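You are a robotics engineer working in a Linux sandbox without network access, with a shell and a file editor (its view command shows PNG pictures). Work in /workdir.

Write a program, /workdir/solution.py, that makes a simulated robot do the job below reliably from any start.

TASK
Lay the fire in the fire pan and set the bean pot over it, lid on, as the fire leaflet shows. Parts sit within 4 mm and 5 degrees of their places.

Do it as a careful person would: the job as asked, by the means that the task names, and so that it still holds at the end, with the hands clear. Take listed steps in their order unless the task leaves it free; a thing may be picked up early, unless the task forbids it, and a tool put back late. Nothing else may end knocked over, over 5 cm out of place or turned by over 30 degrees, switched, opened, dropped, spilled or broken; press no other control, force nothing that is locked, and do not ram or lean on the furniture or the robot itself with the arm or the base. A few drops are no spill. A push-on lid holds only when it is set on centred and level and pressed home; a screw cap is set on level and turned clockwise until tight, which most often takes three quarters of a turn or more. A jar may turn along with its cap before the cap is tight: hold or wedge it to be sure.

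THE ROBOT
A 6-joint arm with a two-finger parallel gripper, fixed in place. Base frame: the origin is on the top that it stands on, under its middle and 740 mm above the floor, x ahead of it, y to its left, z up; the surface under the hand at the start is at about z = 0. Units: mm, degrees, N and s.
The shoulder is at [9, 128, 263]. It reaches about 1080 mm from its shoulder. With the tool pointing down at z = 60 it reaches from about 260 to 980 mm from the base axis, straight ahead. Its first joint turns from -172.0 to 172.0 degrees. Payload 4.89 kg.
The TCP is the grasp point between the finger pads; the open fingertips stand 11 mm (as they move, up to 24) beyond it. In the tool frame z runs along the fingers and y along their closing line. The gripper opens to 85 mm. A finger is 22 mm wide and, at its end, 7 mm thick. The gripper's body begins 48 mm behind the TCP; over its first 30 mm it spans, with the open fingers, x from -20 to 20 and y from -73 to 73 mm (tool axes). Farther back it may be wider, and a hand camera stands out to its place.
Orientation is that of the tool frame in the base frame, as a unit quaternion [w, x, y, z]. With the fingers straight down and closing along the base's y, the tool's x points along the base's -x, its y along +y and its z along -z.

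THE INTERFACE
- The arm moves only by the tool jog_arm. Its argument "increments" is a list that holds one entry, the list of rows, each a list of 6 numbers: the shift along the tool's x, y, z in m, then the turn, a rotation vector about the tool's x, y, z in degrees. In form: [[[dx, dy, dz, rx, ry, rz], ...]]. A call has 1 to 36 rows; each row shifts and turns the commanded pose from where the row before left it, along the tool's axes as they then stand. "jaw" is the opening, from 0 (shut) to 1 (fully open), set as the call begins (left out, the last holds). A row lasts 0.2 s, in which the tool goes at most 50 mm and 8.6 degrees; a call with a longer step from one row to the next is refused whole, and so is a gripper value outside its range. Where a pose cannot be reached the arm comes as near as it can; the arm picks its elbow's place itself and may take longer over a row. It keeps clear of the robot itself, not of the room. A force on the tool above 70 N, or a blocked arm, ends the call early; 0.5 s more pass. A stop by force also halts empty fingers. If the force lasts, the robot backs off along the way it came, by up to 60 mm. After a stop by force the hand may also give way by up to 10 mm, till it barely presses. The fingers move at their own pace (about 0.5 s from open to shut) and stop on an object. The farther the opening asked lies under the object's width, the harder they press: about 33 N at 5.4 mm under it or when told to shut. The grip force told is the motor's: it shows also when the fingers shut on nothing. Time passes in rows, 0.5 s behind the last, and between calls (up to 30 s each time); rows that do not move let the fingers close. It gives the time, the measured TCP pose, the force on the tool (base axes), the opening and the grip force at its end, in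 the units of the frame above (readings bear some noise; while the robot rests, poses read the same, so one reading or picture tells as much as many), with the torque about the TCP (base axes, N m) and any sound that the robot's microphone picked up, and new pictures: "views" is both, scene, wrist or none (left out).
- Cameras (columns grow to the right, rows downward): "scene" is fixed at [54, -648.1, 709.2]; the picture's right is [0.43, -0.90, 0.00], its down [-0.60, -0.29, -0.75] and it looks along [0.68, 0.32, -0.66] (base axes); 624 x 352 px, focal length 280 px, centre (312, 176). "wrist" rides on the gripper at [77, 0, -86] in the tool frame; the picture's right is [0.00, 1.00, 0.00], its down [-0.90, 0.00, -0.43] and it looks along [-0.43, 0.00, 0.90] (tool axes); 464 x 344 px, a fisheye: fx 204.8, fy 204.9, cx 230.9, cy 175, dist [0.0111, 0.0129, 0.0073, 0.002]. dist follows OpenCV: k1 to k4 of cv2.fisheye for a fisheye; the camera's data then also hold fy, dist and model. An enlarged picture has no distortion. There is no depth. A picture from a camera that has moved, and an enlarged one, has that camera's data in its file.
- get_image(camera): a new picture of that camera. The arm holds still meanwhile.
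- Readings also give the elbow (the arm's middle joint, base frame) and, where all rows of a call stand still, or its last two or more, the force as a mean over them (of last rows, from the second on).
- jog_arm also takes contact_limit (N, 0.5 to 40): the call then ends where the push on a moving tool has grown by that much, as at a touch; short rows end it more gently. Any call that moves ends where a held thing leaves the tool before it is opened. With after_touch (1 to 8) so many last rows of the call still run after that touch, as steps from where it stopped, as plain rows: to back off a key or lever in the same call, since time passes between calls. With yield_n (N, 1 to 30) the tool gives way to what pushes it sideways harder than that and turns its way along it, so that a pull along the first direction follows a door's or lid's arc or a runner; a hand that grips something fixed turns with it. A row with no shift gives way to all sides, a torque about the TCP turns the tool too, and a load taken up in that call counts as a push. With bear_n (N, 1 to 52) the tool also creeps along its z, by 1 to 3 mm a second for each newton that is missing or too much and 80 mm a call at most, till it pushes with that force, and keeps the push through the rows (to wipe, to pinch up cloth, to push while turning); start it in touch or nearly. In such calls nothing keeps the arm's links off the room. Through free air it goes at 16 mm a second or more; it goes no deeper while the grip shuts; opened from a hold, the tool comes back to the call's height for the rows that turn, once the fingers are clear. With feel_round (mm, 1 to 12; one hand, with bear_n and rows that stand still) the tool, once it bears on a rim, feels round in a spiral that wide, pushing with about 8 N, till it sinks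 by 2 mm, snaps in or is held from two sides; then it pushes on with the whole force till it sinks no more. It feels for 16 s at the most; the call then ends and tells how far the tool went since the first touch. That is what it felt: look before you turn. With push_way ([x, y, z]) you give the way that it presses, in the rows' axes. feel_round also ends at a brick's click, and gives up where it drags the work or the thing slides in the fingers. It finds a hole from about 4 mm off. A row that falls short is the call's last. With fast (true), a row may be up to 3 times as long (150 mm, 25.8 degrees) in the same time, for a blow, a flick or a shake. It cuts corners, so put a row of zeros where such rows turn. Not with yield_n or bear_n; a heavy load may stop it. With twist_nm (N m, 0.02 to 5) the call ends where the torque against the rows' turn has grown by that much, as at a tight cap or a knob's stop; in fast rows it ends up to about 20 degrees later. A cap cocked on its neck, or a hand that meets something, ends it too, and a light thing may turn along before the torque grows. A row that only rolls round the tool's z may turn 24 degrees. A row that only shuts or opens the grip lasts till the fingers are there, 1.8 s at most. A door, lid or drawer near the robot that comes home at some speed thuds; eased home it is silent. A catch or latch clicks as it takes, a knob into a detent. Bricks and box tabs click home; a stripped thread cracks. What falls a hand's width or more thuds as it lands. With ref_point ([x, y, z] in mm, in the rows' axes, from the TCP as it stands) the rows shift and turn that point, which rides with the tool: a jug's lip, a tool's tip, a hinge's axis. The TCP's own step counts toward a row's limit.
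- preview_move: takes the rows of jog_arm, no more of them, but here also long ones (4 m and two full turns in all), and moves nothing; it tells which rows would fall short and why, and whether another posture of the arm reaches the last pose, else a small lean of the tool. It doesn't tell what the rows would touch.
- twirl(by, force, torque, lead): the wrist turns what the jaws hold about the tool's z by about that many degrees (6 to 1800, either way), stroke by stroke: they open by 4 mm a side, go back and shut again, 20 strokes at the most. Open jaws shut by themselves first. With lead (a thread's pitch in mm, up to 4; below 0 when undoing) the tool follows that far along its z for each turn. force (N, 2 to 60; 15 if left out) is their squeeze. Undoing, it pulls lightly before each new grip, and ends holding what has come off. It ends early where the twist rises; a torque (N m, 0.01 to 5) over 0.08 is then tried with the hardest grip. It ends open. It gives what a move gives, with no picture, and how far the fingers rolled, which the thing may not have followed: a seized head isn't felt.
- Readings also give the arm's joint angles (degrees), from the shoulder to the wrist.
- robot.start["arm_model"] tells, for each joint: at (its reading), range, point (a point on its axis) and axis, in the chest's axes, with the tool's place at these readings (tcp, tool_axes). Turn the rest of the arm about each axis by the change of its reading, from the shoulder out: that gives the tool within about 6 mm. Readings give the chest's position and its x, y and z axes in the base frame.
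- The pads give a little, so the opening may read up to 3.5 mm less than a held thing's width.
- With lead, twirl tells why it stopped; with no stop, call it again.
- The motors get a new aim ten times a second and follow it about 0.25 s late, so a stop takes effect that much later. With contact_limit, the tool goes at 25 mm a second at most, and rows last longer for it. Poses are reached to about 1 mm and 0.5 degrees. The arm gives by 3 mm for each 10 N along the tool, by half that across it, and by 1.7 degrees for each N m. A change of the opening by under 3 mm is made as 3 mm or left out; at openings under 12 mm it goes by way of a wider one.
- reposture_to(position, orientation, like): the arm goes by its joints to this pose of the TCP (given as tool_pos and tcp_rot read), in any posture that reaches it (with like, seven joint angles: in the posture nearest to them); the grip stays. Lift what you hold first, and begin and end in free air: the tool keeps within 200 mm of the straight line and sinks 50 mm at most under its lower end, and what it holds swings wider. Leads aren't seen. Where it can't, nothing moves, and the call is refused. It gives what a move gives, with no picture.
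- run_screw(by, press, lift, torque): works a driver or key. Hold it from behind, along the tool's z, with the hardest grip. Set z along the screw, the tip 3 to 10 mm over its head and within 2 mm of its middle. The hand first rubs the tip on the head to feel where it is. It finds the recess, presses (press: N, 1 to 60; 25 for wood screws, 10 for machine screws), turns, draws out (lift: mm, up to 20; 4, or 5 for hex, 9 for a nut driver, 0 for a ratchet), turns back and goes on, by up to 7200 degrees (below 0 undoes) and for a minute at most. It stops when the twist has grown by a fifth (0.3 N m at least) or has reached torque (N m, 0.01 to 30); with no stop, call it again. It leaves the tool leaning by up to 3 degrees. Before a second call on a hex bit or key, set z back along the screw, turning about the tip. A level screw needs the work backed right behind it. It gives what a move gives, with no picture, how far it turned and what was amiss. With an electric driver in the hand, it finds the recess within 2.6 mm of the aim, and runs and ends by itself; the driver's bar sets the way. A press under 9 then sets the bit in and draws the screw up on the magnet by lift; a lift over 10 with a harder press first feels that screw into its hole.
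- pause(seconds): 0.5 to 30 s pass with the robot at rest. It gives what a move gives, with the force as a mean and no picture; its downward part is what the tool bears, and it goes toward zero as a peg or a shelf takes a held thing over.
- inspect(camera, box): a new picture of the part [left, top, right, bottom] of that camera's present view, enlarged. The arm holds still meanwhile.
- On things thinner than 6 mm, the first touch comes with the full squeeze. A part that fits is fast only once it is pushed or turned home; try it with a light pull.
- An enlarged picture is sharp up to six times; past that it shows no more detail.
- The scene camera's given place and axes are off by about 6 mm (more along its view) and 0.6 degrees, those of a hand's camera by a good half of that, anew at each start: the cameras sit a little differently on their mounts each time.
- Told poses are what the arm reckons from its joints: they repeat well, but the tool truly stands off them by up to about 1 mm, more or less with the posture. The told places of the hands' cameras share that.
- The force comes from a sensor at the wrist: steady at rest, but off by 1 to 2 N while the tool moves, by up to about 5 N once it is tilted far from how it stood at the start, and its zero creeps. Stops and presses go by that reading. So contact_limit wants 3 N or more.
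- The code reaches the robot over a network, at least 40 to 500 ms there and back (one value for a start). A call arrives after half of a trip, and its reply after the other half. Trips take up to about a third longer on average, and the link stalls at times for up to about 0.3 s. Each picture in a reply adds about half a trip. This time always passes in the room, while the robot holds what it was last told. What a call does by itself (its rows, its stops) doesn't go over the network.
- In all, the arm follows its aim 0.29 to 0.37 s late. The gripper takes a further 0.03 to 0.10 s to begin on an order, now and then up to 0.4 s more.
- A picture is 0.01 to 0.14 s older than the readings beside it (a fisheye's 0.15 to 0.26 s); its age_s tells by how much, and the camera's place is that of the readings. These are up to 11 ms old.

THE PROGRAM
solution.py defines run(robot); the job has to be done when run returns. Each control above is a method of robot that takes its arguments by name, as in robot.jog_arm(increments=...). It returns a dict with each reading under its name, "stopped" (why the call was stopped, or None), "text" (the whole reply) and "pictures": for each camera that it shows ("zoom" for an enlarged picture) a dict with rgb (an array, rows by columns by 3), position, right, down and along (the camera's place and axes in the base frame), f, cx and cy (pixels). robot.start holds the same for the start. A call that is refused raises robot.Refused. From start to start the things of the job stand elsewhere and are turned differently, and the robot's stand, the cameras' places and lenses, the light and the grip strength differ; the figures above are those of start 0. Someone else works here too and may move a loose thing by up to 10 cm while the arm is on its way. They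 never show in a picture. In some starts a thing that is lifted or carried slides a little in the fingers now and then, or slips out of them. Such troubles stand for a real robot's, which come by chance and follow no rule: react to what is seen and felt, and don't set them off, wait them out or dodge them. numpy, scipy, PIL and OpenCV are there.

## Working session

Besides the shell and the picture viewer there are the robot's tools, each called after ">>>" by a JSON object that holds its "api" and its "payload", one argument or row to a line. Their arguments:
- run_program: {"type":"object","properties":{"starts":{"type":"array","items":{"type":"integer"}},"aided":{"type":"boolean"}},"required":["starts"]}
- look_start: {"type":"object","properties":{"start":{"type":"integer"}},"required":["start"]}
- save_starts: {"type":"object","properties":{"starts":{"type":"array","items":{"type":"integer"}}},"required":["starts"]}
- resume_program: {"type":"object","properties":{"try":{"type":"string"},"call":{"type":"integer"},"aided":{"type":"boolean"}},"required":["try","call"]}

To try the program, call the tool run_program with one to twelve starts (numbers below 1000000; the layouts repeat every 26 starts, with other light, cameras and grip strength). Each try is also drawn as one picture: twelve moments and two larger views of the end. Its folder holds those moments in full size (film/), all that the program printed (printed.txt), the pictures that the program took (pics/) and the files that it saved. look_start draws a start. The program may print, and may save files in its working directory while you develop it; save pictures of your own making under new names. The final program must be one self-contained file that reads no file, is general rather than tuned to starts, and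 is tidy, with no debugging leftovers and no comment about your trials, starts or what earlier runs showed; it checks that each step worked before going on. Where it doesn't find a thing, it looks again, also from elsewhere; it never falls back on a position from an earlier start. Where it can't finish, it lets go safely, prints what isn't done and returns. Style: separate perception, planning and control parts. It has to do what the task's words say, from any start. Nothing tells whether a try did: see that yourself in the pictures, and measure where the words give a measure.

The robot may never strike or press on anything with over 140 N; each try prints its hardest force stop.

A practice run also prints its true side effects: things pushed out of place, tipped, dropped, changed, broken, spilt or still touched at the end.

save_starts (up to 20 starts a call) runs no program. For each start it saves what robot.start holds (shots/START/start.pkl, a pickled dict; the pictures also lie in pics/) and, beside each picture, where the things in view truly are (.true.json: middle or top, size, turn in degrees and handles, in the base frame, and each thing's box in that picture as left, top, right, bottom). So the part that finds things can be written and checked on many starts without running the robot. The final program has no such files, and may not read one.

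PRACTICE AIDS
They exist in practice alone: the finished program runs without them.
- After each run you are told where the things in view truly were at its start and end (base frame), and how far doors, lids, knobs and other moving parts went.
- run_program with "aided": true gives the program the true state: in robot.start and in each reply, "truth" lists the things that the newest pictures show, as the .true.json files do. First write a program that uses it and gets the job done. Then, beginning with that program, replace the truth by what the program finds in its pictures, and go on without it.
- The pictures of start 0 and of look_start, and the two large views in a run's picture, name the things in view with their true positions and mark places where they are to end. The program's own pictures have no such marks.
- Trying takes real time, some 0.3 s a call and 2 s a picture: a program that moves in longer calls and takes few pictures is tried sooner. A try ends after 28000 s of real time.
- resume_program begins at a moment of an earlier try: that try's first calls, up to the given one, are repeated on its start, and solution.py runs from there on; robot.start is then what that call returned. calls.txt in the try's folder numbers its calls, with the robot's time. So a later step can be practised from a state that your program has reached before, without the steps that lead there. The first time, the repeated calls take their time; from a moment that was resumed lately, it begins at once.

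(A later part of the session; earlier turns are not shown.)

```bash
cd /workdir; cat src/55_job.py
```

```text
class Builder:
    """Carries out the leaflet's steps, checking each one."""

    SURVEY_BOX, SURVEY_RAY = (106, 0, 356, 250), (-0.09, 0, 1)
    MOST_ACTIONS, MOST_TROUBLES_IN_A_ROW = 150, 9
    PROBES = [(0, 0), (0, 0), *[(radius * np.cos(angle), radius * np.sin(angle))
                                for radius in (1.8, 2.8) for angle in np.radians((0, 180, 90, 270)) + radius - 1.8]]

    def __init__(self, robot):
        self.robot, self.arm, self.steps = robot, Arm(robot), leaflet_steps()
        self.scene = self.planner = None
        self.held = self.grip = None    # the part in the hand, in the tool frame, and the grip on it
        self.pick = self.origin = None  # the poses of the tool and of the part at the last grip
        self.focus = None               # where the work is going on
        self.unsure = False             # whether things may lie otherwise there than is known

    # ---- moving and looking

    def move(self, goal, opening=None):
        """Take the hand to a pose, over whatever is in the way; the fingers change on the way if there is room."""
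        arm, planner = self.arm, self.planner
        change = opening is not None and abs(opening - arm.opening) > 1
        early = change and planner.distances(arm.aim, opening).min() > 4
        routes = planner.routes(arm.aim, goal, max(arm.opening, opening * early if change else 0), self.held)
        route = next(filter(arm.reaches, itertools.islice(routes, 6)), None)
        if route is None:
            planner.mishaps.append(goal)
            raise NoWay("there is no clear way for the hand")
        options = {"jaw": opening / arm.FULL_OPENING} if early else {}
        if not arm.go(*route, pace=35.0 if self.held else 45.0, **options):
            raise Trouble("the arm stopped on its way")
        if change and not early:
            arm.set_opening(opening)

    def move_to_look(self, pose, opening=Arm.FULL_OPENING):
        """Tells whether the camera could be brought to a viewpoint."""
        try:
            if pose is not None:
                self.move(pose, opening)
        except NoWay:
            return False
        return pose is not None

    def look_down(self, target, distance, attitudes, ray=SURVEY_RAY):
        """Bring the camera over a place; tells whether that could be done."""
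        return self.move_to_look(self.planner.viewpoint(
            target[None], attitudes, [ray], distance, Arm.FULL_OPENING, self.scene.things(self.scene.fixtures[0])))

    def sweep(self, aside=-20.0, distance=400.0, spin=0.0):
        """Pictures from above, all along the mat."""
        frame = self.scene.mat.pose
        targets = apply(frame, [(x, aside, MAT_TOP) for x in (-280, -90, 100, 290)])
        return [self.arm.zoom(self.SURVEY_BOX) for target in targets
                if self.look_down(target, distance, self.planner.overhead(target, yaw_of(frame) + spin))]

    def study(self, place):
        """Pictures of a place and its surroundings from four sides."""
        target, views = np.array([*place[:2], 50.0]), []
        around = target + 150 * np.array([X, Y, -X, -Y])
        for spin, side in ((0, 1), (0, -1), (90, -1), (90, 1)):
            attitudes = self.planner.overhead(target, yaw_of(self.scene.mat.pose) + spin)
            if self.look_down(target, 370, attitudes, (-0.1, 0.4 * side, 1)):
                views.append(self.arm.view(around))
        return views

    def side_view(self):
        """A picture of the pan and of what stands in it, from the fixed camera."""
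        pan = self.scene.pan
        return self.arm.view(np.vstack([pan.points, pan.position + Z * 220]), "scene", 6.0)

    def undisturbed(self):
        arm, view = self.arm, self.side_view()
        held = [self.held.moved(arm.pose)] if self.held else []
        return self.scene.undisturbed(view, held + arm.kinematics.body(arm.pose, arm.reply["elbow"]))

    def find_workplace(self):
        """Find the mat in the first pictures, or else by looking around."""
        arm = self.arm
        views = list(arm.first_views.values())
        for bearing in (0, -45, 45, None):
            mat = find_mat(views)
            if mat:
                self.scene = Scene(mat, self.steps)
                self.planner = Planner(arm.kinematics, self.scene, arm.eye)
                return
            if bearing is not None:
                arm.go(turn(Z * bearing) @ shift(550, 0, 450) @ DOWN)
                views.append(arm.wide_view())
        raise Trouble("the mat is nowhere to be seen")

    def survey(self):
        """Find the pan, true the cameras on it, and find the parts."""
        scene = self.scene
        for aside, spin in ((-20, 0), (60, 30), (-60, -30)):
            views = self.sweep(aside, spin=spin)
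            if scene.find_pan(views):
                break
        else:
            raise Trouble("the pan is nowhere to be seen")
        middle, along = scene.pan.position + Z * PAN_RIM, turn(Z * yaw_of(scene.pan.pose))
        close = [self.arm.zoom(self.SURVEY_BOX)
                 for spin, lean, distance in ((0, -22, 290), (-120, 0, 190), (0, 0, 190), (120, 0, 190))
                 if self.look_down(middle, distance, [along @ turn(Y * lean) @ turn(Z * spin) @ DOWN])]
        calibrate(scene.pan, [view for view in close + views if view.shows(scene.pan.points).mean() > 0.5])
        scene.trace_mat(views)
        scene.update(views + close[:1])
        if scene.any_lacking:
            scene.update(self.sweep(40, 360, 25))
        align(self.side_view(), [scene.pan, *scene.parts])

    def look_around(self):
        """See how things lie where the work was going on; look for lost parts in the pan and then everywhere."""
        scene = self.scene
        scene.update(self.study(self.focus))
        if scene.any_lacking and np.linalg.norm((self.focus - scene.pan.position)[:2]) > 60:
            scene.update(self.study(scene.pan.position))
        for aside, distance, spin in ((-20, 400, 0), (50, 360, 30), (-80, 360, -30)):
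            if scene.any_lacking:
                scene.update(self.sweep(aside, distance, spin))
        self.unsure = False

    # ---- taking a part

    def confirm(self, part, views):
        if not self.scene.confirm(part, views):
            self.scene.forget(part)
            raise Trouble("it is no longer where it was")

    def examine(self, part, attitudes, opening):
        """Measure a part from close by and somewhat aside; gives the pictures taken."""
        self.focus = part.middle
        rays = [(x, y, 1) for x in (-0.15, -0.4, 0.1) for y in (0.45, -0.45)] + [(-0.15, 0, 1)]
        pose = self.planner.viewpoint(part.points[::7], attitudes, rays, 190 + part.shape.radius, opening, [part])
        if not self.move_to_look(pose, opening):
            return []
        views = [self.arm.view(part.points)]
        self.confirm(part, views)
        return views

    def take(self, part, grip):
        arm = self.arm
        views = self.examine(part, [part.pose @ grip.pose], grip.opening)
        self.pick = part.pose @ grip.pose
        self.move(self.pick @ shift(z=-HOVER), grip.opening)
        self.confirm(part, [*views, arm.view(part.points)])
        self.pick = part.pose @ grip.pose
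        hover, target = arm.trued(self.pick @ shift(z=-HOVER)), arm.trued(self.pick)
        if not arm.go(hover, target, pace=5.0, contact_limit=6.0) and gap(arm.pose, self.pick)[0] > 3:
            arm.go(hover)
            raise Trouble("the fingers met something on their way to it")
        if grip.grounded:
            arm.go(shift(z=-6) @ arm.aim, pace=1.0, contact_limit=3.0)
            arm.go(shift(z=0.7) @ arm.aim)
        hold, self.pick = grip.seated(inverse(arm.pose) @ part.pose), arm.aim
        arm.set_opening(0)
        closed_well = abs(arm.opening - grip.width) < min(4, grip.width / 2)
        if not (closed_well and self.undisturbed()):
            arm.set_opening(grip.opening)
            arm.go(hover)
            raise Disturbed() if closed_well else Trouble("the fingers did not close on it as they should")
        self.scene.forget(part)
        self.held, self.grip, self.origin = Thing(part.shape, hold), grip, part.pose
        if not arm.go(shift(z=part.shape.entry + 12) @ arm.aim, pace=10.0) and arm.reply["stopped"]:
            raise Trouble("it did not lift")

    def shove(self, part, start, end, result):
        arm = self.arm
        self.move(start @ shift(z=-HOVER), SHOVE_OPENING)
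        if arm.go(arm.trued(start), pace=5.0, contact_limit=6.0):
            arm.go(arm.trued(end), pace=3.0, contact_limit=8.0)
            part.pose = result
        arm.go(shift(z=HOVER) @ arm.aim, pace=12.0)
        self.unsure = True

    def clear(self, parts):
        """Move one of these parts to a better place, or else one that lies on or next to them."""
        scene, planner = self.scene, self.planner
        near = [other for other in scene.loose if other not in parts
                and any(other.nearest(part.points, 30.0) < 30 for part in parts)]
        for group in (parts, near):
            free = sorted((part for part in group if not scene.burdens(part)), key=lambda part: -part.middle[2])
            spots = [(part, spot) for part in free for spot in itertools.islice(planner.free_spots(part), 3)]
            for part, spot in spots:
                if grip := planner.grip(part, spot, makeshift_grips):
                    self.take(part, grip)
                    return self.set_aside(spot)
            for part, spot in spots[::3]:
                if part.shape in (STICK, STARTER) and (plan := planner.shove(part, spot)):
                    return self.shove(part, *plan)
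        self.focus = parts[0].middle
        raise Trouble("no grip on it is free")

    # ---- setting it down

    def sight(self, step):
        """Measure the held part and its place in one picture; gives the place."""
        arm, scene = self.arm, self.scene
        if arm.opening < self.grip.width / 3:
            raise Dropped("the fingers have shut on nothing")
        goal = scene.goal(step)
        view = arm.view(np.vstack([self.held.moved(arm.pose).points, apply(goal, step.kind.points)]))
        held, share = find_in_hand(self.held, view, scene.things())
        if share < 0.35:
            raise Trouble("it can't be made out in the fingers")
        self.held = held
        return scene.drift(step, view, held.moved(arm.pose)) @ goal

    def lower(self, place, beyond):
        """Go down until the held part touches; tells how far over `place` the tool then is."""
        arm = self.arm
        arm.go(shift(z=-beyond) @ arm.trued(place), pace=1.5, contact_limit=4.0)
        return arm.pose[2, 3] - place[2, 3]

    def release(self):
        """Let go and draw back; gives the part as it was left."""
        arm = self.arm
        part, self.held = self.held.moved(arm.pose), None
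        self.scene.loose.append(part)
        arm.set_opening(self.grip.opening)
        arm.go(arm.aim @ shift(z=-HOVER), pace=12.0)
        return part

    def approach(self, goal, height):
        """Bring the held part over a goal; gives the turn about the goal's z at which it will lie there."""
        place = self.planner.placing(self.held, self.grip.opening, goal, self.arm.aim)
        if place is None:
            raise Trouble("there is no room for the hand at its place")
        self.move(shift(z=height) @ place)
        self.focus = goal[:3, 3]
        return inverse(goal) @ place @ self.held.pose

    def set_aside(self, spot):
        spin = self.approach(spot, 15)
        self.lower(spot @ spin @ inverse(self.held.pose), 12)
        self.release().pose = spot @ spin

    def put_back(self):
        """Return the held part to where it was taken from."""
        arm = self.arm
        self.move(shift(z=self.held.shape.entry + 12) @ self.pick)
        arm.go(shift(z=-4) @ self.pick, pace=2.5, contact_limit=4.0)
        self.release().pose = self.origin

    def line_up(self, step):
        """Bring the held part over its place, again if it has shifted in the fingers; gives its pose for there."""
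        for _ in range(3):
            held, spin = self.held, self.approach(self.scene.goal(step), step.kind.entry + 25)
            if not self.undisturbed():
                raise Disturbed()
            goal = self.sight(step)
            if (np.array(gap(held.pose, self.held.pose)) < (12, 7)).all():
                return goal, spin
        raise Trouble("it does not keep still in the fingers")

    def lay(self, step):
        """Set the held part in its place. One that does not go in is lifted and tried again, a little aside."""
        arm, entry = self.arm, step.kind.entry
        goal, spin = self.line_up(step)
        for probe in self.PROBES if entry else self.PROBES[:1]:
            arm.go(arm.trued(shift(z=entry + 9) @ goal @ spin @ inverse(self.held.pose)), pace=8.0, contact_limit=10.0)
            goal = self.sight(step)
            place = shift(*probe) @ goal @ spin @ inverse(self.held.pose)
            arm.go(arm.trued(shift(z=entry + 4) @ place), pace=8.0, contact_limit=10.0)
            proud = self.lower(place, 6)
            if proud < (3 + entry / 10 if entry else 9):
                break
            arm.go(shift(z=entry + 9 - min(proud, entry)) @ arm.aim, pace=5.0)
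        else:
            raise Trouble("it does not go into its place")
        aside = (place - arm.pose)[:2, 3]
        if not entry and np.linalg.norm(aside) > 1.2:
            arm.go(shift(z=4) @ arm.aim, shift(*aside, 4) @ arm.aim, pace=4.0)
            arm.go(shift(z=-10) @ arm.aim, pace=1.5, contact_limit=4.0)
        part = self.release()
        if not self.scene.check(step, part, arm.view(part.points)):
            raise Trouble("it does not lie true")

    # ---- the whole job

    def advance(self, steps):
        """Do one of the open steps, or first clear away one thing that hinders them."""
        scene = self.scene
        wanted = [part for part in scene.loose if part.shape is steps[0].kind]
        hindrances = scene.hindrances(steps[0])
        if len(hindrances) == 1 and hindrances[0] in wanted:
            wanted = hindrances
        elif hindrances:
            return self.clear(hindrances)
        if not wanted:
            raise Trouble("it is nowhere to be seen")
        wanted = sorted(wanted, key=lambda part: gap(part.pose, scene.pan.pose)[0])
        for step, part in itertools.product(steps, wanted):
            if not scene.burdens(part) and (grip := self.planner.grip(part, scene.goal(step))):
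                self.take(part, grip)
                return self.lay(step)
        self.clear(wanted)

    def all_in_place(self):
        """Look the finished work over, the last time with the hand drawn well clear."""
        scene = self.scene
        self.focus = scene.pan.position
        views = self.study(self.focus)
        self.arm.go(shift(z=40) @ self.arm.aim)
        scene.update(views)
        self.unsure = not self.undisturbed()
        return not (scene.open_steps or self.unsure)

    def take_note(self, trouble):
        self.unsure = True
        if isinstance(trouble, Disturbed):
            self.focus = self.scene.pan.position
        elif self.pick is not None:
            self.planner.mishaps.append(self.pick)
        if isinstance(trouble, Dropped):
            self.focus, self.held = self.arm.pose[:3, 3], None

    def build(self):
        """Work until all is in place. Raises the last trouble if the work doesn't get on."""
        self.find_workplace()
        self.survey()
        self.focus, troubles, most_laid = self.scene.pan.position, 0, 0
        for _ in range(self.MOST_ACTIONS):
            try:
                if self.held:
                    self.put_back()
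                elif self.unsure:
                    self.look_around()
                elif self.scene.open_steps:
                    self.advance(self.scene.open_steps)
                elif self.all_in_place():
                    return
            except (Trouble, self.robot.Refused) as trouble:
                self.take_note(trouble)
                troubles += 1
                if troubles >= self.MOST_TROUBLES_IN_A_ROW:
                    raise
            if len(self.scene.built) > most_laid:
                troubles, most_laid = 0, len(self.scene.built)
        raise Trouble("the work does not get on")

    def let_go(self):
        """Set down whatever is held, straight below, and draw the hand back."""
        arm = self.arm
        with contextlib.suppress(Trouble, self.robot.Refused):
            if self.held:
                drop = self.held.moved(arm.pose).points[:, 2].min()
                arm.go(shift(z=-drop) @ arm.aim, pace=5.0, contact_limit=4.0)
                self.release()
            arm.go(shift(z=60) @ arm.aim, contact_limit=10.0)


def run(robot):
    builder = Builder(robot)
    try:
        builder.build()
    except (Trouble, robot.Refused) as trouble:
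        builder.let_go()
        undone = [step.name for step in builder.steps if not step.part]
        print(f"Stopped: {trouble}. Not done: {', '.join(undone) or 'the last check'}.")
    else:
        print("The fire is laid and the pot stands over it, lid on.")
```

```bash
cd /workdir; cat src/30_view.py
```

```text
# ======================================================================================
# Perception
# ======================================================================================

EDGE_CONTRAST = 0.035


def sample(image, pixels):
    pixels = pixels.astype(np.float32)
    return cv2.remap(image, pixels[..., 0], pixels[..., 1], cv2.INTER_LINEAR, borderMode=cv2.BORDER_REPLICATE)


def doubled(directions):
    """Unit vectors at twice the directions' angles, so that opposite directions agree."""
    angle = 2 * np.arctan2(directions[..., 1], directions[..., 0])
    return np.stack([np.cos(angle), np.sin(angle)], axis=-1).astype(np.float32)


def edge_field(tone):
    """The crests of a picture's edges: at each, its strength times its doubled direction."""
    down, right = np.gradient(tone, axis=(0, 1))
    xx, yy, xy = (right * right).sum(axis=2), (down * down).sum(axis=2), (right * down).sum(axis=2)
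    slope, angle = np.sqrt(np.hypot(xx - yy, 2 * xy)), np.arctan2(2 * xy, xx - yy) / 2
    grid, across = np.dstack(np.indices(slope.shape)[::-1]), np.dstack([np.cos(angle), np.sin(angle)])
    crest = (slope >= sample(slope, grid + across)) & (slope > sample(slope, grid - across))
    return -doubled(across) * (crest * np.tanh(slope / (2 * EDGE_CONTRAST)))[..., None]


def spread_edges(edges, blur):
    return cv2.GaussianBlur(edges, (0, 0), blur) * np.float32(2.5 * blur)


class View:
    """A picture with its camera, and the hand as it stood when it was taken."""

    def __init__(self, picture, hand, mount=None):
        self.picture, self.hand = picture, hand
        self.mount = np.eye(4) if mount is None else mount
        self.told = np.eye(4)
        self.told[:3] = np.column_stack([picture[key] for key in ("right", "down", "along", "position")])
        self.colour = np.log(cv2.GaussianBlur(picture["rgb"].astype(np.float32), (0, 0), 0.7) + 25)
        red, green, blue = np.moveaxis(self.colour, 2, 0)
        self.tone = np.dstack([(red + green + blue) / 3, red - green, green - blue])
        self.heeded, self._edges = np.ones(red.shape, np.float32), {}

    @property
    def camera(self):
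        return self.told @ self.mount

    @property
    def eye(self):
        return self.camera[:3, 3]

    @property
    def middle_ray(self):
        """The way that the picture's middle looks, in the camera's axes."""
        height, width = self.colour.shape[:2]
        return unit(np.array([width / 2 - self.picture["cx"], height / 2 - self.picture["cy"], self.picture["f"]]))

    def project(self, points):
        x, y, z = apply(inverse(self.camera), np.atleast_2d(points)).T
        if "dist" in self.picture:
            radius = np.maximum(np.hypot(x, y), 1e-9)
            angle = np.arctan2(radius, z)
            scale = angle * np.polyval([*self.picture["dist"][::-1], 1], angle ** 2) / radius
        else:
            scale = 1 / np.maximum(z, 1e-3)
        return np.c_[x * scale, y * scale] * self.picture["f"] + (self.picture["cx"], self.picture["cy"])

    def shows(self, points, others=(), border=3):
        """Which points lie in the picture, not hidden by the hand or by `others`."""
        pixels = self.project(points)
        height, width = self.colour.shape[:2]
        shown = ((pixels > border) & (pixels < (width - 1 - border, height - 1 - border))).all(axis=1)
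        shown[shown] = ~self.hand.hides(self.eye, points[shown], slack=-1.5)
        for other in others:
            if shown.any() and self._may_hide(other, points[shown]):
                shown[shown] = ~other.hides(self.eye, points[shown])
        return shown

    def _may_hide(self, other, points):
        rays = points - self.eye
        aside = np.cross(rays / np.linalg.norm(rays, axis=1, keepdims=True), other.position - self.eye)
        return np.linalg.norm(aside, axis=1).min() < other.shape.radius

    @cached_property
    def crests(self):
        return edge_field(self.tone)

    def edges(self, blur):
        """The picture's edges, spread over about `blur` pixels."""
        level_of_blur = max(0, round(2 * np.log2(blur)))
        if level_of_blur not in self._edges:
            self._edges[level_of_blur] = spread_edges(self.crests * self.heeded[..., None], 2 ** (level_of_blur / 2))
        return self._edges[level_of_blur]

    def unexplained(self, things):
        """The same view, blind to the edges that these things account for."""
        known = np.zeros_like(self.crests)
        for thing in things:
            _, pixels, along, scale = visible_outline(thing, self, [other for other in things if other is not thing])
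            for pixel, run, way, size in zip(pixels, along, doubled(along), scale):
                ends = [tuple(map(int, np.round(pixel + side * run))) for side in (-4, 4)]
                cv2.line(known, *ends, way.tolist(), max(2, round(2 * size)))
        explained = (known * self.crests).sum(axis=2) > 0.85 * np.linalg.norm(self.crests, axis=2) + 1e-3
        view = copy.copy(self)
        view.heeded, view._edges = np.float32(~ndimage.binary_dilation(explained)), {}
        return view


@dataclass
class Matches:
    """Points on a model's edges and the picture's edges next to them."""
    view: View
    points: np.ndarray
    normals: np.ndarray
    scale: np.ndarray
    found: np.ndarray
    strength: np.ndarray

    def errors(self, pose):
        """The misfit across each edge in pixels, and its change with the point's place."""
        points = apply(pose, self.points)
        pixels = self.view.project(points)
        slope = np.column_stack([((self.view.project(points + axis * 0.1) - pixels) * self.normals).sum(axis=1) * 10
                                 for axis in (X, Y, Z)])
        return points, ((pixels - self.found) * self.normals).sum(axis=1), slope


def visible_outline(thing, view, others):
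    """The thing's edge points that the view shows, their pixels, their run in pixels per mm, and the scale."""
    lines = thing.shape.outline(apply(inverse(thing.pose), view.eye))
    points = apply(thing.pose, lines[:, :3])
    pixels = view.project(points)
    along = view.project(apply(thing.pose, lines[:, :3] + lines[:, 3:])) - pixels
    scale = view.picture["f"] / np.linalg.norm(points - view.eye, axis=1)
    keep = view.shows(points, others) & (np.linalg.norm(along, axis=1) > 0.25 * scale)
    return lines[keep, :3], pixels[keep], along[keep], scale[keep]


def match_edges(thing, view, others, reach):
    """Search across each visible edge of the thing, up to `reach` mm to either side."""
    points, pixels, along, scale = visible_outline(thing, view, others)
    if len(points) < 4:
        return None
    normals = along[:, ::-1] * (1, -1) / np.linalg.norm(along, axis=1, keepdims=True)
    spread = np.maximum(reach * scale, 1.5)
    steps = np.arange(-int(spread.max()) - 3, int(spread.max()) + 4)
    across = pixels[:, None] + steps[:, None] * normals[:, None]
    profile = np.mean([sample(view.tone, across + k * along[:, None]) for k in (-1, -0.5, 0, 0.5, 1)], axis=0)
    slope = np.linalg.norm(np.gradient(profile, axis=1), axis=2)
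    left, middle, right = slope[:, :-2], slope[:, 1:-1], slope[:, 2:]
    merit = (middle >= left) * (middle > right) * np.tanh(middle / (3 * EDGE_CONTRAST))
    merit = merit * np.exp(-(steps[1:-1] / spread[:, None]) ** 2)
    best = np.arange(len(points)), merit.argmax(axis=1)
    bend = np.minimum(left[best] - 2 * middle[best] + right[best], -1e-9)
    offset = steps[1:-1][best[1]] + np.clip((left[best] - right[best]) / (2 * bend), -0.5, 0.5)
    strength = np.clip(middle[best] / EDGE_CONTRAST - 0.25, 0, 1) * (merit[best] > 0)
    return Matches(view, points, normals, scale, pixels + offset[:, None] * normals, strength)


def search(thing, views, others, spread, frame=None, rounds=((1, 1500, 1.6), (0.3, 400, 1.0), (0.1, 150, 0.6))):
    """Try many poses within `spread` along and about the axes of `frame`; keep the one that lies best on edges.

    Each of the `rounds` is a share of the spread, a number of tries, and the blur of the edges in mm.
    """
    frame = shift(*thing.position) if frame is None else frame
    held, spread, best = inverse(frame) @ thing.pose, np.asarray(spread, float), np.zeros(6)
    order = np.argsort(np.argsort(-spread * np.repeat([1, np.radians(thing.shape.radius)], 3)))
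    outlines = [(view, *visible_outline(thing, view, others)) for view in views]
    total = sum(len(outline[1]) for outline in outlines)
    some = slice(None, None, 1 + total // 250)
    for share, count, blur in rounds:
        steps = np.clip(best + SCATTER[:count, order] * spread * share, -1.2 * spread, 1.2 * spread)
        turns, merit = Rotation.from_rotvec(steps[:, 3:], degrees=True).as_matrix(), np.zeros(count)
        for view, points, _, along, scale in (outline for outline in outlines if len(outline[1])):
            moved = apply(held, points[some]) @ turns.transpose(0, 2, 1) + steps[:, None, :3]
            pixels = view.project(apply(frame, moved.reshape(-1, 3))).reshape(count, -1, 2)
            merit += (sample(view.edges(blur * scale.mean()), pixels) * doubled(along[some])).sum(axis=(1, 2))
        best = steps[np.argmax(merit * (1 - 0.03 * ((steps / spread) ** 2).sum(axis=1)))]
    return Thing(thing.shape, frame @ nudge(best) @ held)


def _step_slopes(frame, points, slope):
    """The change of the misfits with a small step (shift and turn) of the points about `frame`."""
    local = slope @ frame[:3, :3]
    return np.hstack([local, np.radians(np.cross(apply(inverse(frame), points), local))])


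def _weights(matches, errors, reach):
    """How much each match counts; the model itself is no truer than a fraction of a mm."""
    tolerance = np.maximum(0.4 * reach * matches.scale, 0.6)
    return matches.strength / (1 + (errors / tolerance) ** 2) ** 2 / (2.5 + 1.5 * matches.scale ** 2)


def support(thing, views, others, ends=False):
    """The share of the thing's visible edges that the pictures bear out, and their number.

    With `ends`, only the edges at the two ends of its x count.
    """
    votes = [np.zeros(0)]
    for view in views:
        points, pixels, along, scale = visible_outline(thing, view, others)
        if len(pixels):
            edges = sample(view.edges(max(1.0, 0.8 * scale.mean())), pixels[None])[0]
            counted = abs(points[:, 0]) >= ends * (thing.shape.high[0] - 0.6)
            votes.append(np.clip(2 * (edges * doubled(along)).sum(axis=1), -0.5, 1)[counted])
    votes = np.concatenate(votes)
    return votes.sum() / (len(votes) + 5), len(votes)


def fit(thing, views, others, spread, reaches=(2.0, 1.5, 1.0), frame=None):
    """Move the thing until its edges lie on those in the pictures.

    `spread` tells how far it may shift along and turn about each axis of `frame`.
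    """
    frame = shift(*thing.position) if frame is None else frame
    held, prior, total = inverse(frame) @ thing.pose, 1 / np.square(spread), np.zeros(6)
    thing = Thing(thing.shape, thing.pose)
    for reach in reaches:
        found = list(filter(None, (match_edges(thing, view, others, reach) for view in views)))
        for _ in range(3 if found else 0):
            normal, pull = np.diag(prior), -prior * total
            for matches in found:
                points, errors, slope = matches.errors(thing.pose)
                slopes, weights = _step_slopes(frame, points, slope), _weights(matches, errors, reach)
                normal, pull = normal + slopes.T @ (slopes * weights[:, None]), pull - slopes.T @ (errors * weights)
            step = np.linalg.solve(normal, pull)
            total, frame = total + step, frame @ nudge(step)
            thing.pose = frame @ held
    return thing


def align(view, things):
    """Find how the fixed camera truly sits on its mount from things whose places are known."""
    pose = things[0].pose
    seen = search(Thing(Group(things, pose), pose), [view], [], (40, 40, 0.1, 0.01, 0.01, 0.5))
    seen = fit(search(seen, [view], [], (5, 5, 5, 0.5, 0.5, 0.5)), [view], [], (8, 8, 8, 0.6, 0.6, 0.6))
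    view.mount[:] = inverse(view.told) @ pose @ inverse(seen.pose) @ view.camera


def calibrate(thing, views):
    """Find how the hand's camera truly sits on its mount from a level thing seen from several sides."""
    mount, total = views[0].mount, np.zeros(12)
    prior = 1 / np.square([20, 20, 0.2, 0.05, 0.05, 10, 4, 4, 4, 0.5, 0.5, 0.5])
    seen = [fit(search(thing, [view], [], (12, 12, 12, 0.1, 0.1, 3)), [view], [], (5, 5, 5, 1, 1, 1)) for view in views]
    for reaches in ((30, 10, 3, 1.5), (1.5, 1.5, 1.5), (1, 1, 1), (1, 1, 1)):
        found = list(filter(None, (match_edges(each, view, [], reaches[-1]) for each, view in zip(seen, views))))
        for reach in reaches:
            normal, pull = np.diag(prior), -prior * total
            for matches in found:
                points, errors, slope = matches.errors(thing.pose)
                slopes = np.hstack([_step_slopes(thing.pose, points, slope),
                                    -_step_slopes(matches.view.camera, points, slope)])
                weights = _weights(matches, errors, reach)
                normal, pull = normal + slopes.T @ (slopes * weights[:, None]), pull - slopes.T @ (errors * weights)
            step = np.linalg.solve(normal, pull)
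            total, thing.pose, mount[:] = total + step, thing.pose @ nudge(step[:6]), mount @ nudge(step[6:])
        seen = [thing] * len(views)


class Chart:
    """A level grid of places about a frame, on which pictures are laid to be searched."""

    def __init__(self, frame, half_size, pitch):
        self.frame, self.pitch = frame, pitch
        self.xs, self.ys = (np.arange(-half, half + pitch / 2, pitch) for half in half_size)

    def points(self, height):
        x, y = np.meshgrid(self.xs, self.ys)
        return apply(self.frame, np.c_[x.ravel(), y.ravel(), 0 * x.ravel()]) * (1, 1, 0) + Z * height

    def lay(self, view, image, height):
        """The picture as it falls on the plane at `height`, and where it covers that plane."""
        points, size = self.points(height), (len(self.ys), len(self.xs))
        pixels = view.project(points).reshape(*size, 2)
        blur = 0.4 * np.median(np.linalg.norm(np.diff(pixels, axis=1), axis=2))
        if blur > 0.6:
            image = cv2.GaussianBlur(image, (0, 0), min(blur, 4))
        coarse = view.shows(points.reshape(*size, 3)[::4, ::4].reshape(-1, 3)).reshape(pixels[::4, ::4].shape[:2])
        covered = ndimage.binary_erosion(coarse, border_value=1).repeat(4, axis=0).repeat(4, axis=1)
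        return sample(image, pixels), covered[:size[0], :size[1]]

    def pose(self, row, column, yaw, height):
        x, y, _ = apply(self.frame, (self.xs[column], self.ys[row], 0))
        return level(x, y, height, yaw_of(self.frame) + yaw)


def find_mat(views):
    """The green mat, from whichever pictures show it; None if they don't."""
    chart = Chart(shift(500), (800, 1100), 8.0)
    votes, looks = 0.0, 0.1
    for view in views:
        red, green, blue = np.moveaxis(view.colour, 2, 0)
        laid, covered = chart.lay(view, np.minimum(green - 0.6 * red - 0.4 * blue, green - blue + 0.08), MAT_TOP)
        votes, looks = votes + covered * np.clip((laid - 0.02) / 0.05, -0.3, 1), looks + covered
    votes = (votes / looks).astype(np.float32)
    x, y = np.meshgrid(*[np.arange(-60, 61) * chart.pitch] * 2)
    best = (0.25, None)
    for yaw in range(-90, 90, 2):
        inside = MAT.distance(apply(turn(Z * -yaw), np.c_[x.ravel(), y.ravel(), 0 * x.ravel()] + Z * 6)).reshape(x.shape)
        kernel = ((inside < 0) - 1.0 * ((inside >= 0) & (inside < 40))) / (inside < 0).sum()
        score = cv2.filter2D(votes, -1, kernel.astype(np.float32), borderType=cv2.BORDER_CONSTANT)
        if score.max() > best[0]:
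            best = score.max(), Thing(MAT, chart.pose(*np.unravel_index(score.argmax(), score.shape), yaw, 0))
    return best[1]
```

```bash
cd /workdir; cat src/35_find.py; cat src/50_arm.py
```

```text
SEARCH_MARGIN = 150.0
COLOUR_CUES = {"wood": (1.0, 1.0, 1.0), "iron": (-0.5, 0.0, -3.0), "blue": (0.0, -0.5, -2.0), "steel": (0.0, 0.0, 0.0)}


@lru_cache(maxsize=None)
def _stencils(kind, face, pitch):
    """For each turn of a part: its outline from above as an edge field, and its face against its surround."""
    lines = kind.outline(Z * 1e4)
    lines = lines[(abs(lines[:, 2] - face) < 17) & (abs(lines[:, 5]) < 0.5)]
    half = int(np.hypot(*lines[:, :2].T).max() / pitch) + 6
    grid = np.dstack([*np.meshgrid(*[np.arange(-half, half + 1) * pitch] * 2), np.zeros((2 * half + 1,) * 2)])
    stencils = []
    for yaw in np.arange(0, kind.period or 1, 90 / np.ceil(half * pitch / 4)):
        spin = turn(Z * yaw)
        column, row = (np.round(apply(spin, lines[:, :3])[:, :2] / pitch).astype(int) + half).T
        outline = np.zeros((*grid.shape[:2], 2), np.float32)
        np.add.at(outline, (row, column), doubled(apply(spin, lines[:, 3:])) / len(lines))
        places = apply(inverse(spin), grid.reshape(-1, 3))
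        depth = np.min([kind.distance(places + Z * (face - down)) for down in (1, 9)], axis=0)
        inside, around = depth < 0, (depth > 3) & (depth < 12)
        stencils.append((yaw, outline, (inside / inside.sum() - around / around.sum()).reshape(grid.shape[:2])))
    return stencils


def chart_of(view, mat):
    """A chart of the part of the table that a view from above takes in."""
    x, y, _ = apply(view.camera, view.middle_ray * view.eye[2] / -(view.camera[2, :3] @ view.middle_ray))
    return Chart(level(x, y, 0, yaw_of(mat.pose)), [min(0.9 * view.eye[2], 330)] * 2, 2.5)


def propose(kind, face, view, mat, base, count):
    """The likeliest places of a part that rests at the height `base`, in one picture, as (score, pose)."""
    chart, height = chart_of(view, mat), base - kind.low[2]
    laid, covered = chart.lay(view, np.dstack([view.tone, view.heeded]), height + face)
    tone = laid[..., :3]
    edges = spread_edges(edge_field(tone) * (covered * laid[..., 3])[..., None], 1.2)
    cue, stencils, scores = tone @ np.float32(COLOUR_CUES[kind.colour]), _stencils(kind, face, chart.pitch), []
    for _, outline, patch in stencils:
        score = sum(cv2.filter2D(edges[..., i], -1, outline[..., i], borderType=cv2.BORDER_CONSTANT) for i in (0, 1))
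        scores.append((score + 0.3 * np.tanh(cv2.filter2D(cue, -1, patch.astype(np.float32)) / 0.3)) * covered)
    best, turns = np.max(scores, axis=0), np.argmax(scores, axis=0)
    peaks = np.argwhere((best == ndimage.maximum_filter(best, 9)) & (best > 0.22))
    peaks = sorted(map(tuple, peaks), key=lambda peak: -best[peak])[:count]
    places = [(best[peak], chart.pose(*peak, stencils[turns[peak]][0], height)) for peak in peaks]
    return [(score, pose) for score, pose in places if mat.distance(pose[None, :3, 3] * (1, 1, 0))[0] < SEARCH_MARGIN]


def has_colour(kind, thing, views, others):
    """Whether the upper faces of the thing have its kind's colour."""
    points = kind.points[abs(kind.points[:, 2] - kind.faces[0] + 3) < 6]
    points = apply(thing.pose, points - Z * 0.2)
    tones = [sample(view.tone, view.project(points)[None])[0][view.shows(points, others)] for view in views]
    tones = np.vstack(tones)
    if len(tones) < 5:
        return False
    _, red, blue = np.median(tones, axis=0) * (1, 1, -1)
    return {"wood": red - blue > 0.08, "steel": red - blue < 0.08,
            "blue": blue - red > 0.15, "iron": 0 < blue < 0.25}[kind.colour]


def stances(kind, pose, mat):
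    """The ways that a part may rest at a place: on the mat, beside it, or tipped over its edge."""
    low, (x, y, _), yaw = kind.low[2], pose[:3, 3], yaw_of(pose)
    on_mat = [level(x, y, MAT_TOP + stand - low, yaw) for stand in kind.stands]
    foot = apply(inverse(mat.pose) @ on_mat[0], kind.points[kind.points[:, 2] < low + 1])
    outside = (abs(foot[:, :2]) - MAT_SIZE[:2] / 2).max(axis=1)
    middle = abs(foot[:, :2].mean(axis=0)) - MAT_SIZE[:2] / 2
    if middle.max() < -25 or kind is LEG_IN_HOLDER:
        return on_mat
    beside = level(x, y, -low, yaw)
    if outside.min() > 8:
        return [beside]
    outward = mat.pose[:3, middle.argmax()] * np.sign(foot[:, middle.argmax()].mean())
    tipped = []
    for down in (outward, *(axis * np.sign(axis @ outward) for axis in on_mat[0][:3, :2].T if kind.period)):
        length = np.ptp(foot @ mat.pose[:3, :3].T @ down) + 1
        angle = min(23.0, np.degrees(MAT_TOP / (0.55 * length)))
        tipped.append(shift(x, y, MAT_TOP - 2 - low) @ turn(np.cross(Z, down) * angle) @ turn(Z * yaw))
    return [*on_mat, beside, *tipped]


def unrest(thing, mat):
    """By how many mm a thing beside or over the mat's edge would sink into what bears it, or hover over it."""
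    over_mat, over_table = mat.distance(thing.points).min(), thing.points[:, 2].min()
    if tilt_of(thing.pose) > 4:
        return max(abs(over_mat), abs(over_table))
    return max(-over_mat, -over_table, 0)


def best_of(tries):
    """The best of some (thing, merit) pairs."""
    return max(tries, key=lambda pair: pair[1], default=(None, 0))


def gleam(leg, views, others):
    """The share of a leg's shaft that shines brighter than what lies to either side of it."""
    axis, votes = apply(leg.pose, np.outer(np.arange(5, COLLAR_TOP - 5, 5), Z)), [np.zeros(1)]
    for view in views:
        aside = 7 * unit(np.cross(leg.pose[:3, 2], view.eye - leg.middle))
        pixels = np.array([view.project(axis + side * aside) for side in (-1, 0, 1)])
        left, middle, right = sample(view.tone, pixels)[..., 0]
        votes.append((middle > np.maximum(left, right) + 0.1)[view.shows(axis, others)])
    return np.concatenate(votes).mean()


def merit(thing, views, others):
    """How well the pictures bear out a pose.

    A stick could slide along its long edges, so its ends count extra; a lying leg shows more by its gleam.
    """
    share, count = support(thing, views, others)
    if thing.shape is STICK:
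        share = 0.7 * share + 0.3 * support(thing, views, others, ends=True)[0]
    elif thing.shape is LEG and tilt_of(thing.pose) > 60:
        share = 0.7 * share + 0.3 * gleam(thing, views, others)
    return share * (count >= 20)


def settle(kind, pose, views, others, reach, known=False, free=False):
    """The pose near `pose` that the pictures bear out best, with its merit.

    A `known` pose is given up less easily. A level part keeps level and at its height, unless it is `free`.
    """
    guess, free = Thing(kind, pose), free or tilt_of(pose) > 1
    spin = np.degrees(reach / kind.radius) if kind.period else 0.01
    rise, lean = (4.0, np.array([12.0 if kind is STICK else 6.0, 5.0])) if free else (1.2, np.array([0.2, 0.2]))
    tries = []
    frame = shift(*guess.middle - guess.position) @ pose
    for start in [guess] * known + [search(guess, views, others, (reach, reach, rise, *lean, min(spin, 15)), frame)]:
        frame[:3, 3] = start.middle
        thing = fit(start, views, others, (3, 3, rise / 2, *lean, min(spin, 5)), frame=frame)
        tries.append((thing, merit(thing, views, others) - 0.02 * len(tries)))
    thing, share = best_of(tries)
    return (thing if free else Thing(kind, level(*thing.position[:2], pose[2, 3], yaw_of(thing.pose)))), share


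def resettle(thing, views, others, reach):
    """Like `settle`, for a thing that was known; several views tell also whether it has come to lie askew."""
    seen, share = settle(thing.shape, thing.pose, views, others, reach, known=True)
    if share > 0.8 or len(views) < 2:
        return seen, share
    askew, better = settle(thing.shape, seen.pose, views, others, reach, free=True)
    return (askew, better) if better > share + 0.08 else (seen, share)


def locate(kind, pose, views, others, mat):
    """Check a proposed place, in each way that the part may rest there."""
    views = [view for view in views if view.shows(apply(pose, kind.points[::9]), others).mean() > 0.3]
    views = sorted(views, key=lambda view: np.linalg.norm(view.eye - pose[:3, 3]))[:3]
    tries = [settle(kind, stance, views, others, 8.0) for stance in stances(kind, pose, mat)] if views else []
    tries = [(thing, share - 0.04 * max(0, unrest(thing, mat) - 2) - 0.03 * (tilt_of(thing.pose) > 4))
             for thing, share in tries]
    thing, share = best_of(tries)
    return (thing, share) if share > 0 and has_colour(kind, thing, views, others) else (None, 0)


def overlap(a, b):
    """Whether two things would take up the same space."""
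    if np.linalg.norm(a.position - b.position) > a.shape.radius + b.shape.radius:
        return False
    return any((other.distance(apply(one.pose, one.shape.core)) < 0).mean() > 0.1 for one, other in ((a, b), (b, a)))


def detect(kind, count, views, others, mat, least=0.5):
    """Parts of a kind that lie on the mat or the table, apart from the things that are known, as (thing, merit)."""
    proposals = [proposal for view in views for face in kind.faces
                 for proposal in propose(kind, face, view, mat, MAT_TOP + kind.stands[0], 6 + 3 * count)]
    found, tried = [], []
    for score, pose in sorted(proposals, key=lambda proposal: -proposal[0]):
        guess, sure = Thing(kind, pose), [thing for thing, share in found if share > 0.6]
        if len(sure) >= count or len(tried) >= 10 + 7 * count:
            break
        if any(gap(pose, other)[0] < 5 for other in tried) or any(overlap(guess, other) for other in [*others, *sure]):
            continue
        tried.append(pose)
        thing, share = locate(kind, pose, views, others, mat)
        if share > least:
            found.append((thing, share))
    return found


def surest(found, others):
    """The things of (thing, merit) pairs, the surest first, less those that would overlap a surer or a known one."""
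    kept = []
    for thing, _ in sorted(found, key=lambda pair: -pair[1]):
        if not any(overlap(thing, other) for other in [*others, *kept]):
            kept.append(thing)
    return kept


def _along_sight(thing, view, views):
    """Search the poses that look about the same in one view for the one that suits all the views."""
    if thing.shape is LEG and tilt_of(thing.pose) < 45:
        pivot, spread = apply(thing.pose, Z * COLLAR_TOP), (3, 3, 26, 32, 32, 20)
    else:
        spreads = {STICK: (8, 2, 26, 12, 35, 2), LEG: (8, 2, 26, 0.01, 30, 2), STARTER: (3, 3, 26, 30, 30, 10)}
        pivot, spread = thing.middle, spreads.get(thing.shape, (4, 4, 26, 25, 25, 4 if thing.shape.period else 0.01))
    toward, frame = unit(view.eye - pivot), shift(*pivot)
    across = unit(np.cross(toward, thing.pose[:3, 2 if thing.shape is LEG else 0]))
    frame[:3, :3] = np.column_stack([np.cross(across, toward), across, toward])
    return search(thing, views, [], spread, frame, ((1, 6000, 2.5), (0.3, 1500, 1.6), (0.1, 400, 1.0)))


def _guesses(kind, count, views, mat, top):
    """Poses at all heights up to `top` that one of the views suggests for a part, each with that view."""
    for outline, offset in [(kind, np.eye(4))] + [(LYING_LEG, LYING)] * (kind is LEG):
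        proposals = [(score, pose @ offset, view) for view in views for base in np.arange(MAT_TOP + 8, top + 10, 35)
                     for score, pose in propose(outline, outline.faces[0], view, mat, base, 2 + count)]
        for _, pose, view in sorted(proposals, key=lambda proposal: -proposal[0])[:12 + 6 * count]:
            yield pose, view


def rummage(kind, count, views, others, mat, least=0.45):
    """Parts of a kind that lie askew or on top of other things, as (thing, merit)."""
    views, found = [view.unexplained([mat, *others]) for view in views], []
    top = max(thing.points[:, 2].max() for thing in others if thing.shape is not PEDESTAL)
    for pose, view in _guesses(kind, count, views, mat, top):
        guess, sure = Thing(kind, pose), surest([pair for pair in found if pair[1] > 0.6], [])
        showing = [each for each in views if each.shows(guess.points[::9]).mean() > 0.5]
        if len(sure) >= count:
            break
        if len(showing) < 2 or any(overlap(guess, other) for other in sure):
            continue
        for roll in (0, 30, -30) if kind is STICK else (0,):
            thing = _along_sight(Thing(kind, pose @ turn(X * roll)), view, showing)
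            thing, share = settle(kind, thing.pose, showing, others, 4.0, free=True)
            if share > least and rests(thing, [mat, *others]) and has_colour(kind, thing, showing, others):
                found.append((thing, share))
    return found


def rests(thing, others):
    """Whether a thing about touches the table or another thing, and sinks into none."""
    points = thing.points
    return -5 < min(points[:, 2].min(), *(other.nearest(points, 10.0) for other in others)) < 5


# ======================================================================================
# Control
# ======================================================================================

class Trouble(Exception):
    """A step went otherwise than planned."""


class NoWay(Trouble):
    """The hand can't be brought to a pose."""


class Disturbed(Trouble):
    """The pan, or something in it, is no longer where it was."""

    def __init__(self):
        super().__init__("the pan or a part in it has been moved")


class Dropped(Trouble):
    """The held part has left the fingers."""


class Arm:
    """Moves the tool through poses and keeps the readings."""

    FULL_OPENING, MOST_ROWS = 85.0, 36
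    STICTION = np.repeat([0.5, 0.25], 3)

    def __init__(self, robot):
        self.robot, self.mounts = robot, {"wrist": np.eye(4), "scene": np.eye(4)}
        self.kinematics = Kinematics(robot.start)
        self._read(robot.start)
        self.aim = self.pose
        self.first_views = {camera: View(robot.start["pictures"][camera], self.hand, mount)
                            for camera, mount in self.mounts.items()}
        self.eye = apply(inverse(self.pose), self.first_views["wrist"].eye)

    def _read(self, reply):
        w, x, y, z = reply["tcp_rot"]
        self.pose = shift(*reply["tool_pos"])
        self.pose[:3, :3] = Rotation.from_quat([x, y, z, w]).as_matrix()
        self.opening = float(np.clip(reply["grip_width"], 0, self.FULL_OPENING))
        self.reply = reply

    @property
    def hand(self):
        return Thing(hand_shape(round(self.opening)), self.pose)

    def _rows(self, poses):
        steps = [inverse(a) @ b for a, b in zip([self.aim, *poses], poses)]
        return [[[*map(float, step[:3, 3] / 1000), *map(float, rotation_vector(step))] for step in steps]]

    def follow(self, poses, **options):
        """Go through the poses, one row each. Tells whether the arm got to the last of them."""
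        for first in range(0, len(poses), self.MOST_ROWS):
            part = poses[first:first + self.MOST_ROWS]
            self._read(self.robot.jog_arm(increments=self._rows(part), **options))
            if self.reply["stopped"] or "out of reach" in self.reply["text"]:
                on_row = "row's line" in self.reply["text"]
                self.aim = self._stopping_point([self.aim, *part]) if on_row else self.pose
                if "left the tool" in self.reply["text"]:
                    raise Dropped("it slipped out of the fingers")
                return False
            self.aim = part[-1]
        return True

    def _stopping_point(self, poses):
        """The pose on the way through `poses` at which the arm has stopped, or its own if it has left that way."""
        best = (2.5, self.pose)
        for a, b in zip(poses, poses[1:]):
            whole, done = step_of(inverse(a) @ b), step_of(inverse(a) @ self.pose)
            done_of_row = whole * np.clip(whole @ done / max(whole @ whole, 1e-9), 0, 1)
            if np.linalg.norm(done - done_of_row) < best[0]:
                best = np.linalg.norm(done - done_of_row), a @ nudge(done_of_row)
        return best[1]

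    def reaches(self, goals):
        """Whether the arm can follow a route; near its limits it is asked."""
        poses = self.kinematics.path([self.aim, *goals])
        if min(map(self.kinematics.leeway, poses)) > 30:
            return True
        some = poses[::-(1 + len(poses) // self.MOST_ROWS)][::-1]
        return not self.robot.preview_move(increments=self._rows(some)).get("would fall short")

    def go(self, *goals, pace=45.0, **options):
        return self.follow(self.kinematics.path([self.aim, *goals], pace), **options)

    def trued(self, goal):
        """The aim that brings the tool to a pose near its present one, for all that the arm sags."""
        error = step_of(inverse(self.aim) @ self.pose)
        return goal @ inverse(nudge(error - np.clip(error, -self.STICTION, self.STICTION)))

    def set_opening(self, opening):
        return self.follow([self.aim], jaw=opening / self.FULL_OPENING)

    def come_to_rest(self):
        """The hand's camera lags behind the readings, so its pictures are true only after a short rest."""
        self._read(self.robot.pause(seconds=0.5))

    def wide_view(self):
        self.come_to_rest()
        return View(self.robot.get_image(camera="wrist")["pictures"]["wrist"], self.hand, self.mounts["wrist"])

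    def zoom(self, box, camera="wrist"):
        self.come_to_rest()
        picture = self.robot.inspect(camera=camera, box=[int(value) for value in box])["pictures"]["zoom"]
        return View(picture, self.hand, self.mounts[camera])

    def view(self, points, camera="wrist", margin=10.0):
        """A picture that is enlarged as far as it still takes in the points."""
        wide = self.first_views[camera]
        if camera == "wrist":
            points = apply(wide.hand.pose @ inverse(self.pose), points)
        height, width = wide.colour.shape[:2]
        pixels = np.clip(wide.project(points), 0, (width, height))
        low, high = pixels.min(axis=0) - margin, pixels.max(axis=0) + margin
        if camera == "wrist" and (high - low).max() > 300:
            return self.wide_view()
        half = np.clip((high - low).max() / 2, 38, 125)
        middle = np.clip((low + high) / 2, half, (width - half, height - half))
        return self.zoom([*(middle - half), *(middle + half)], camera)
```

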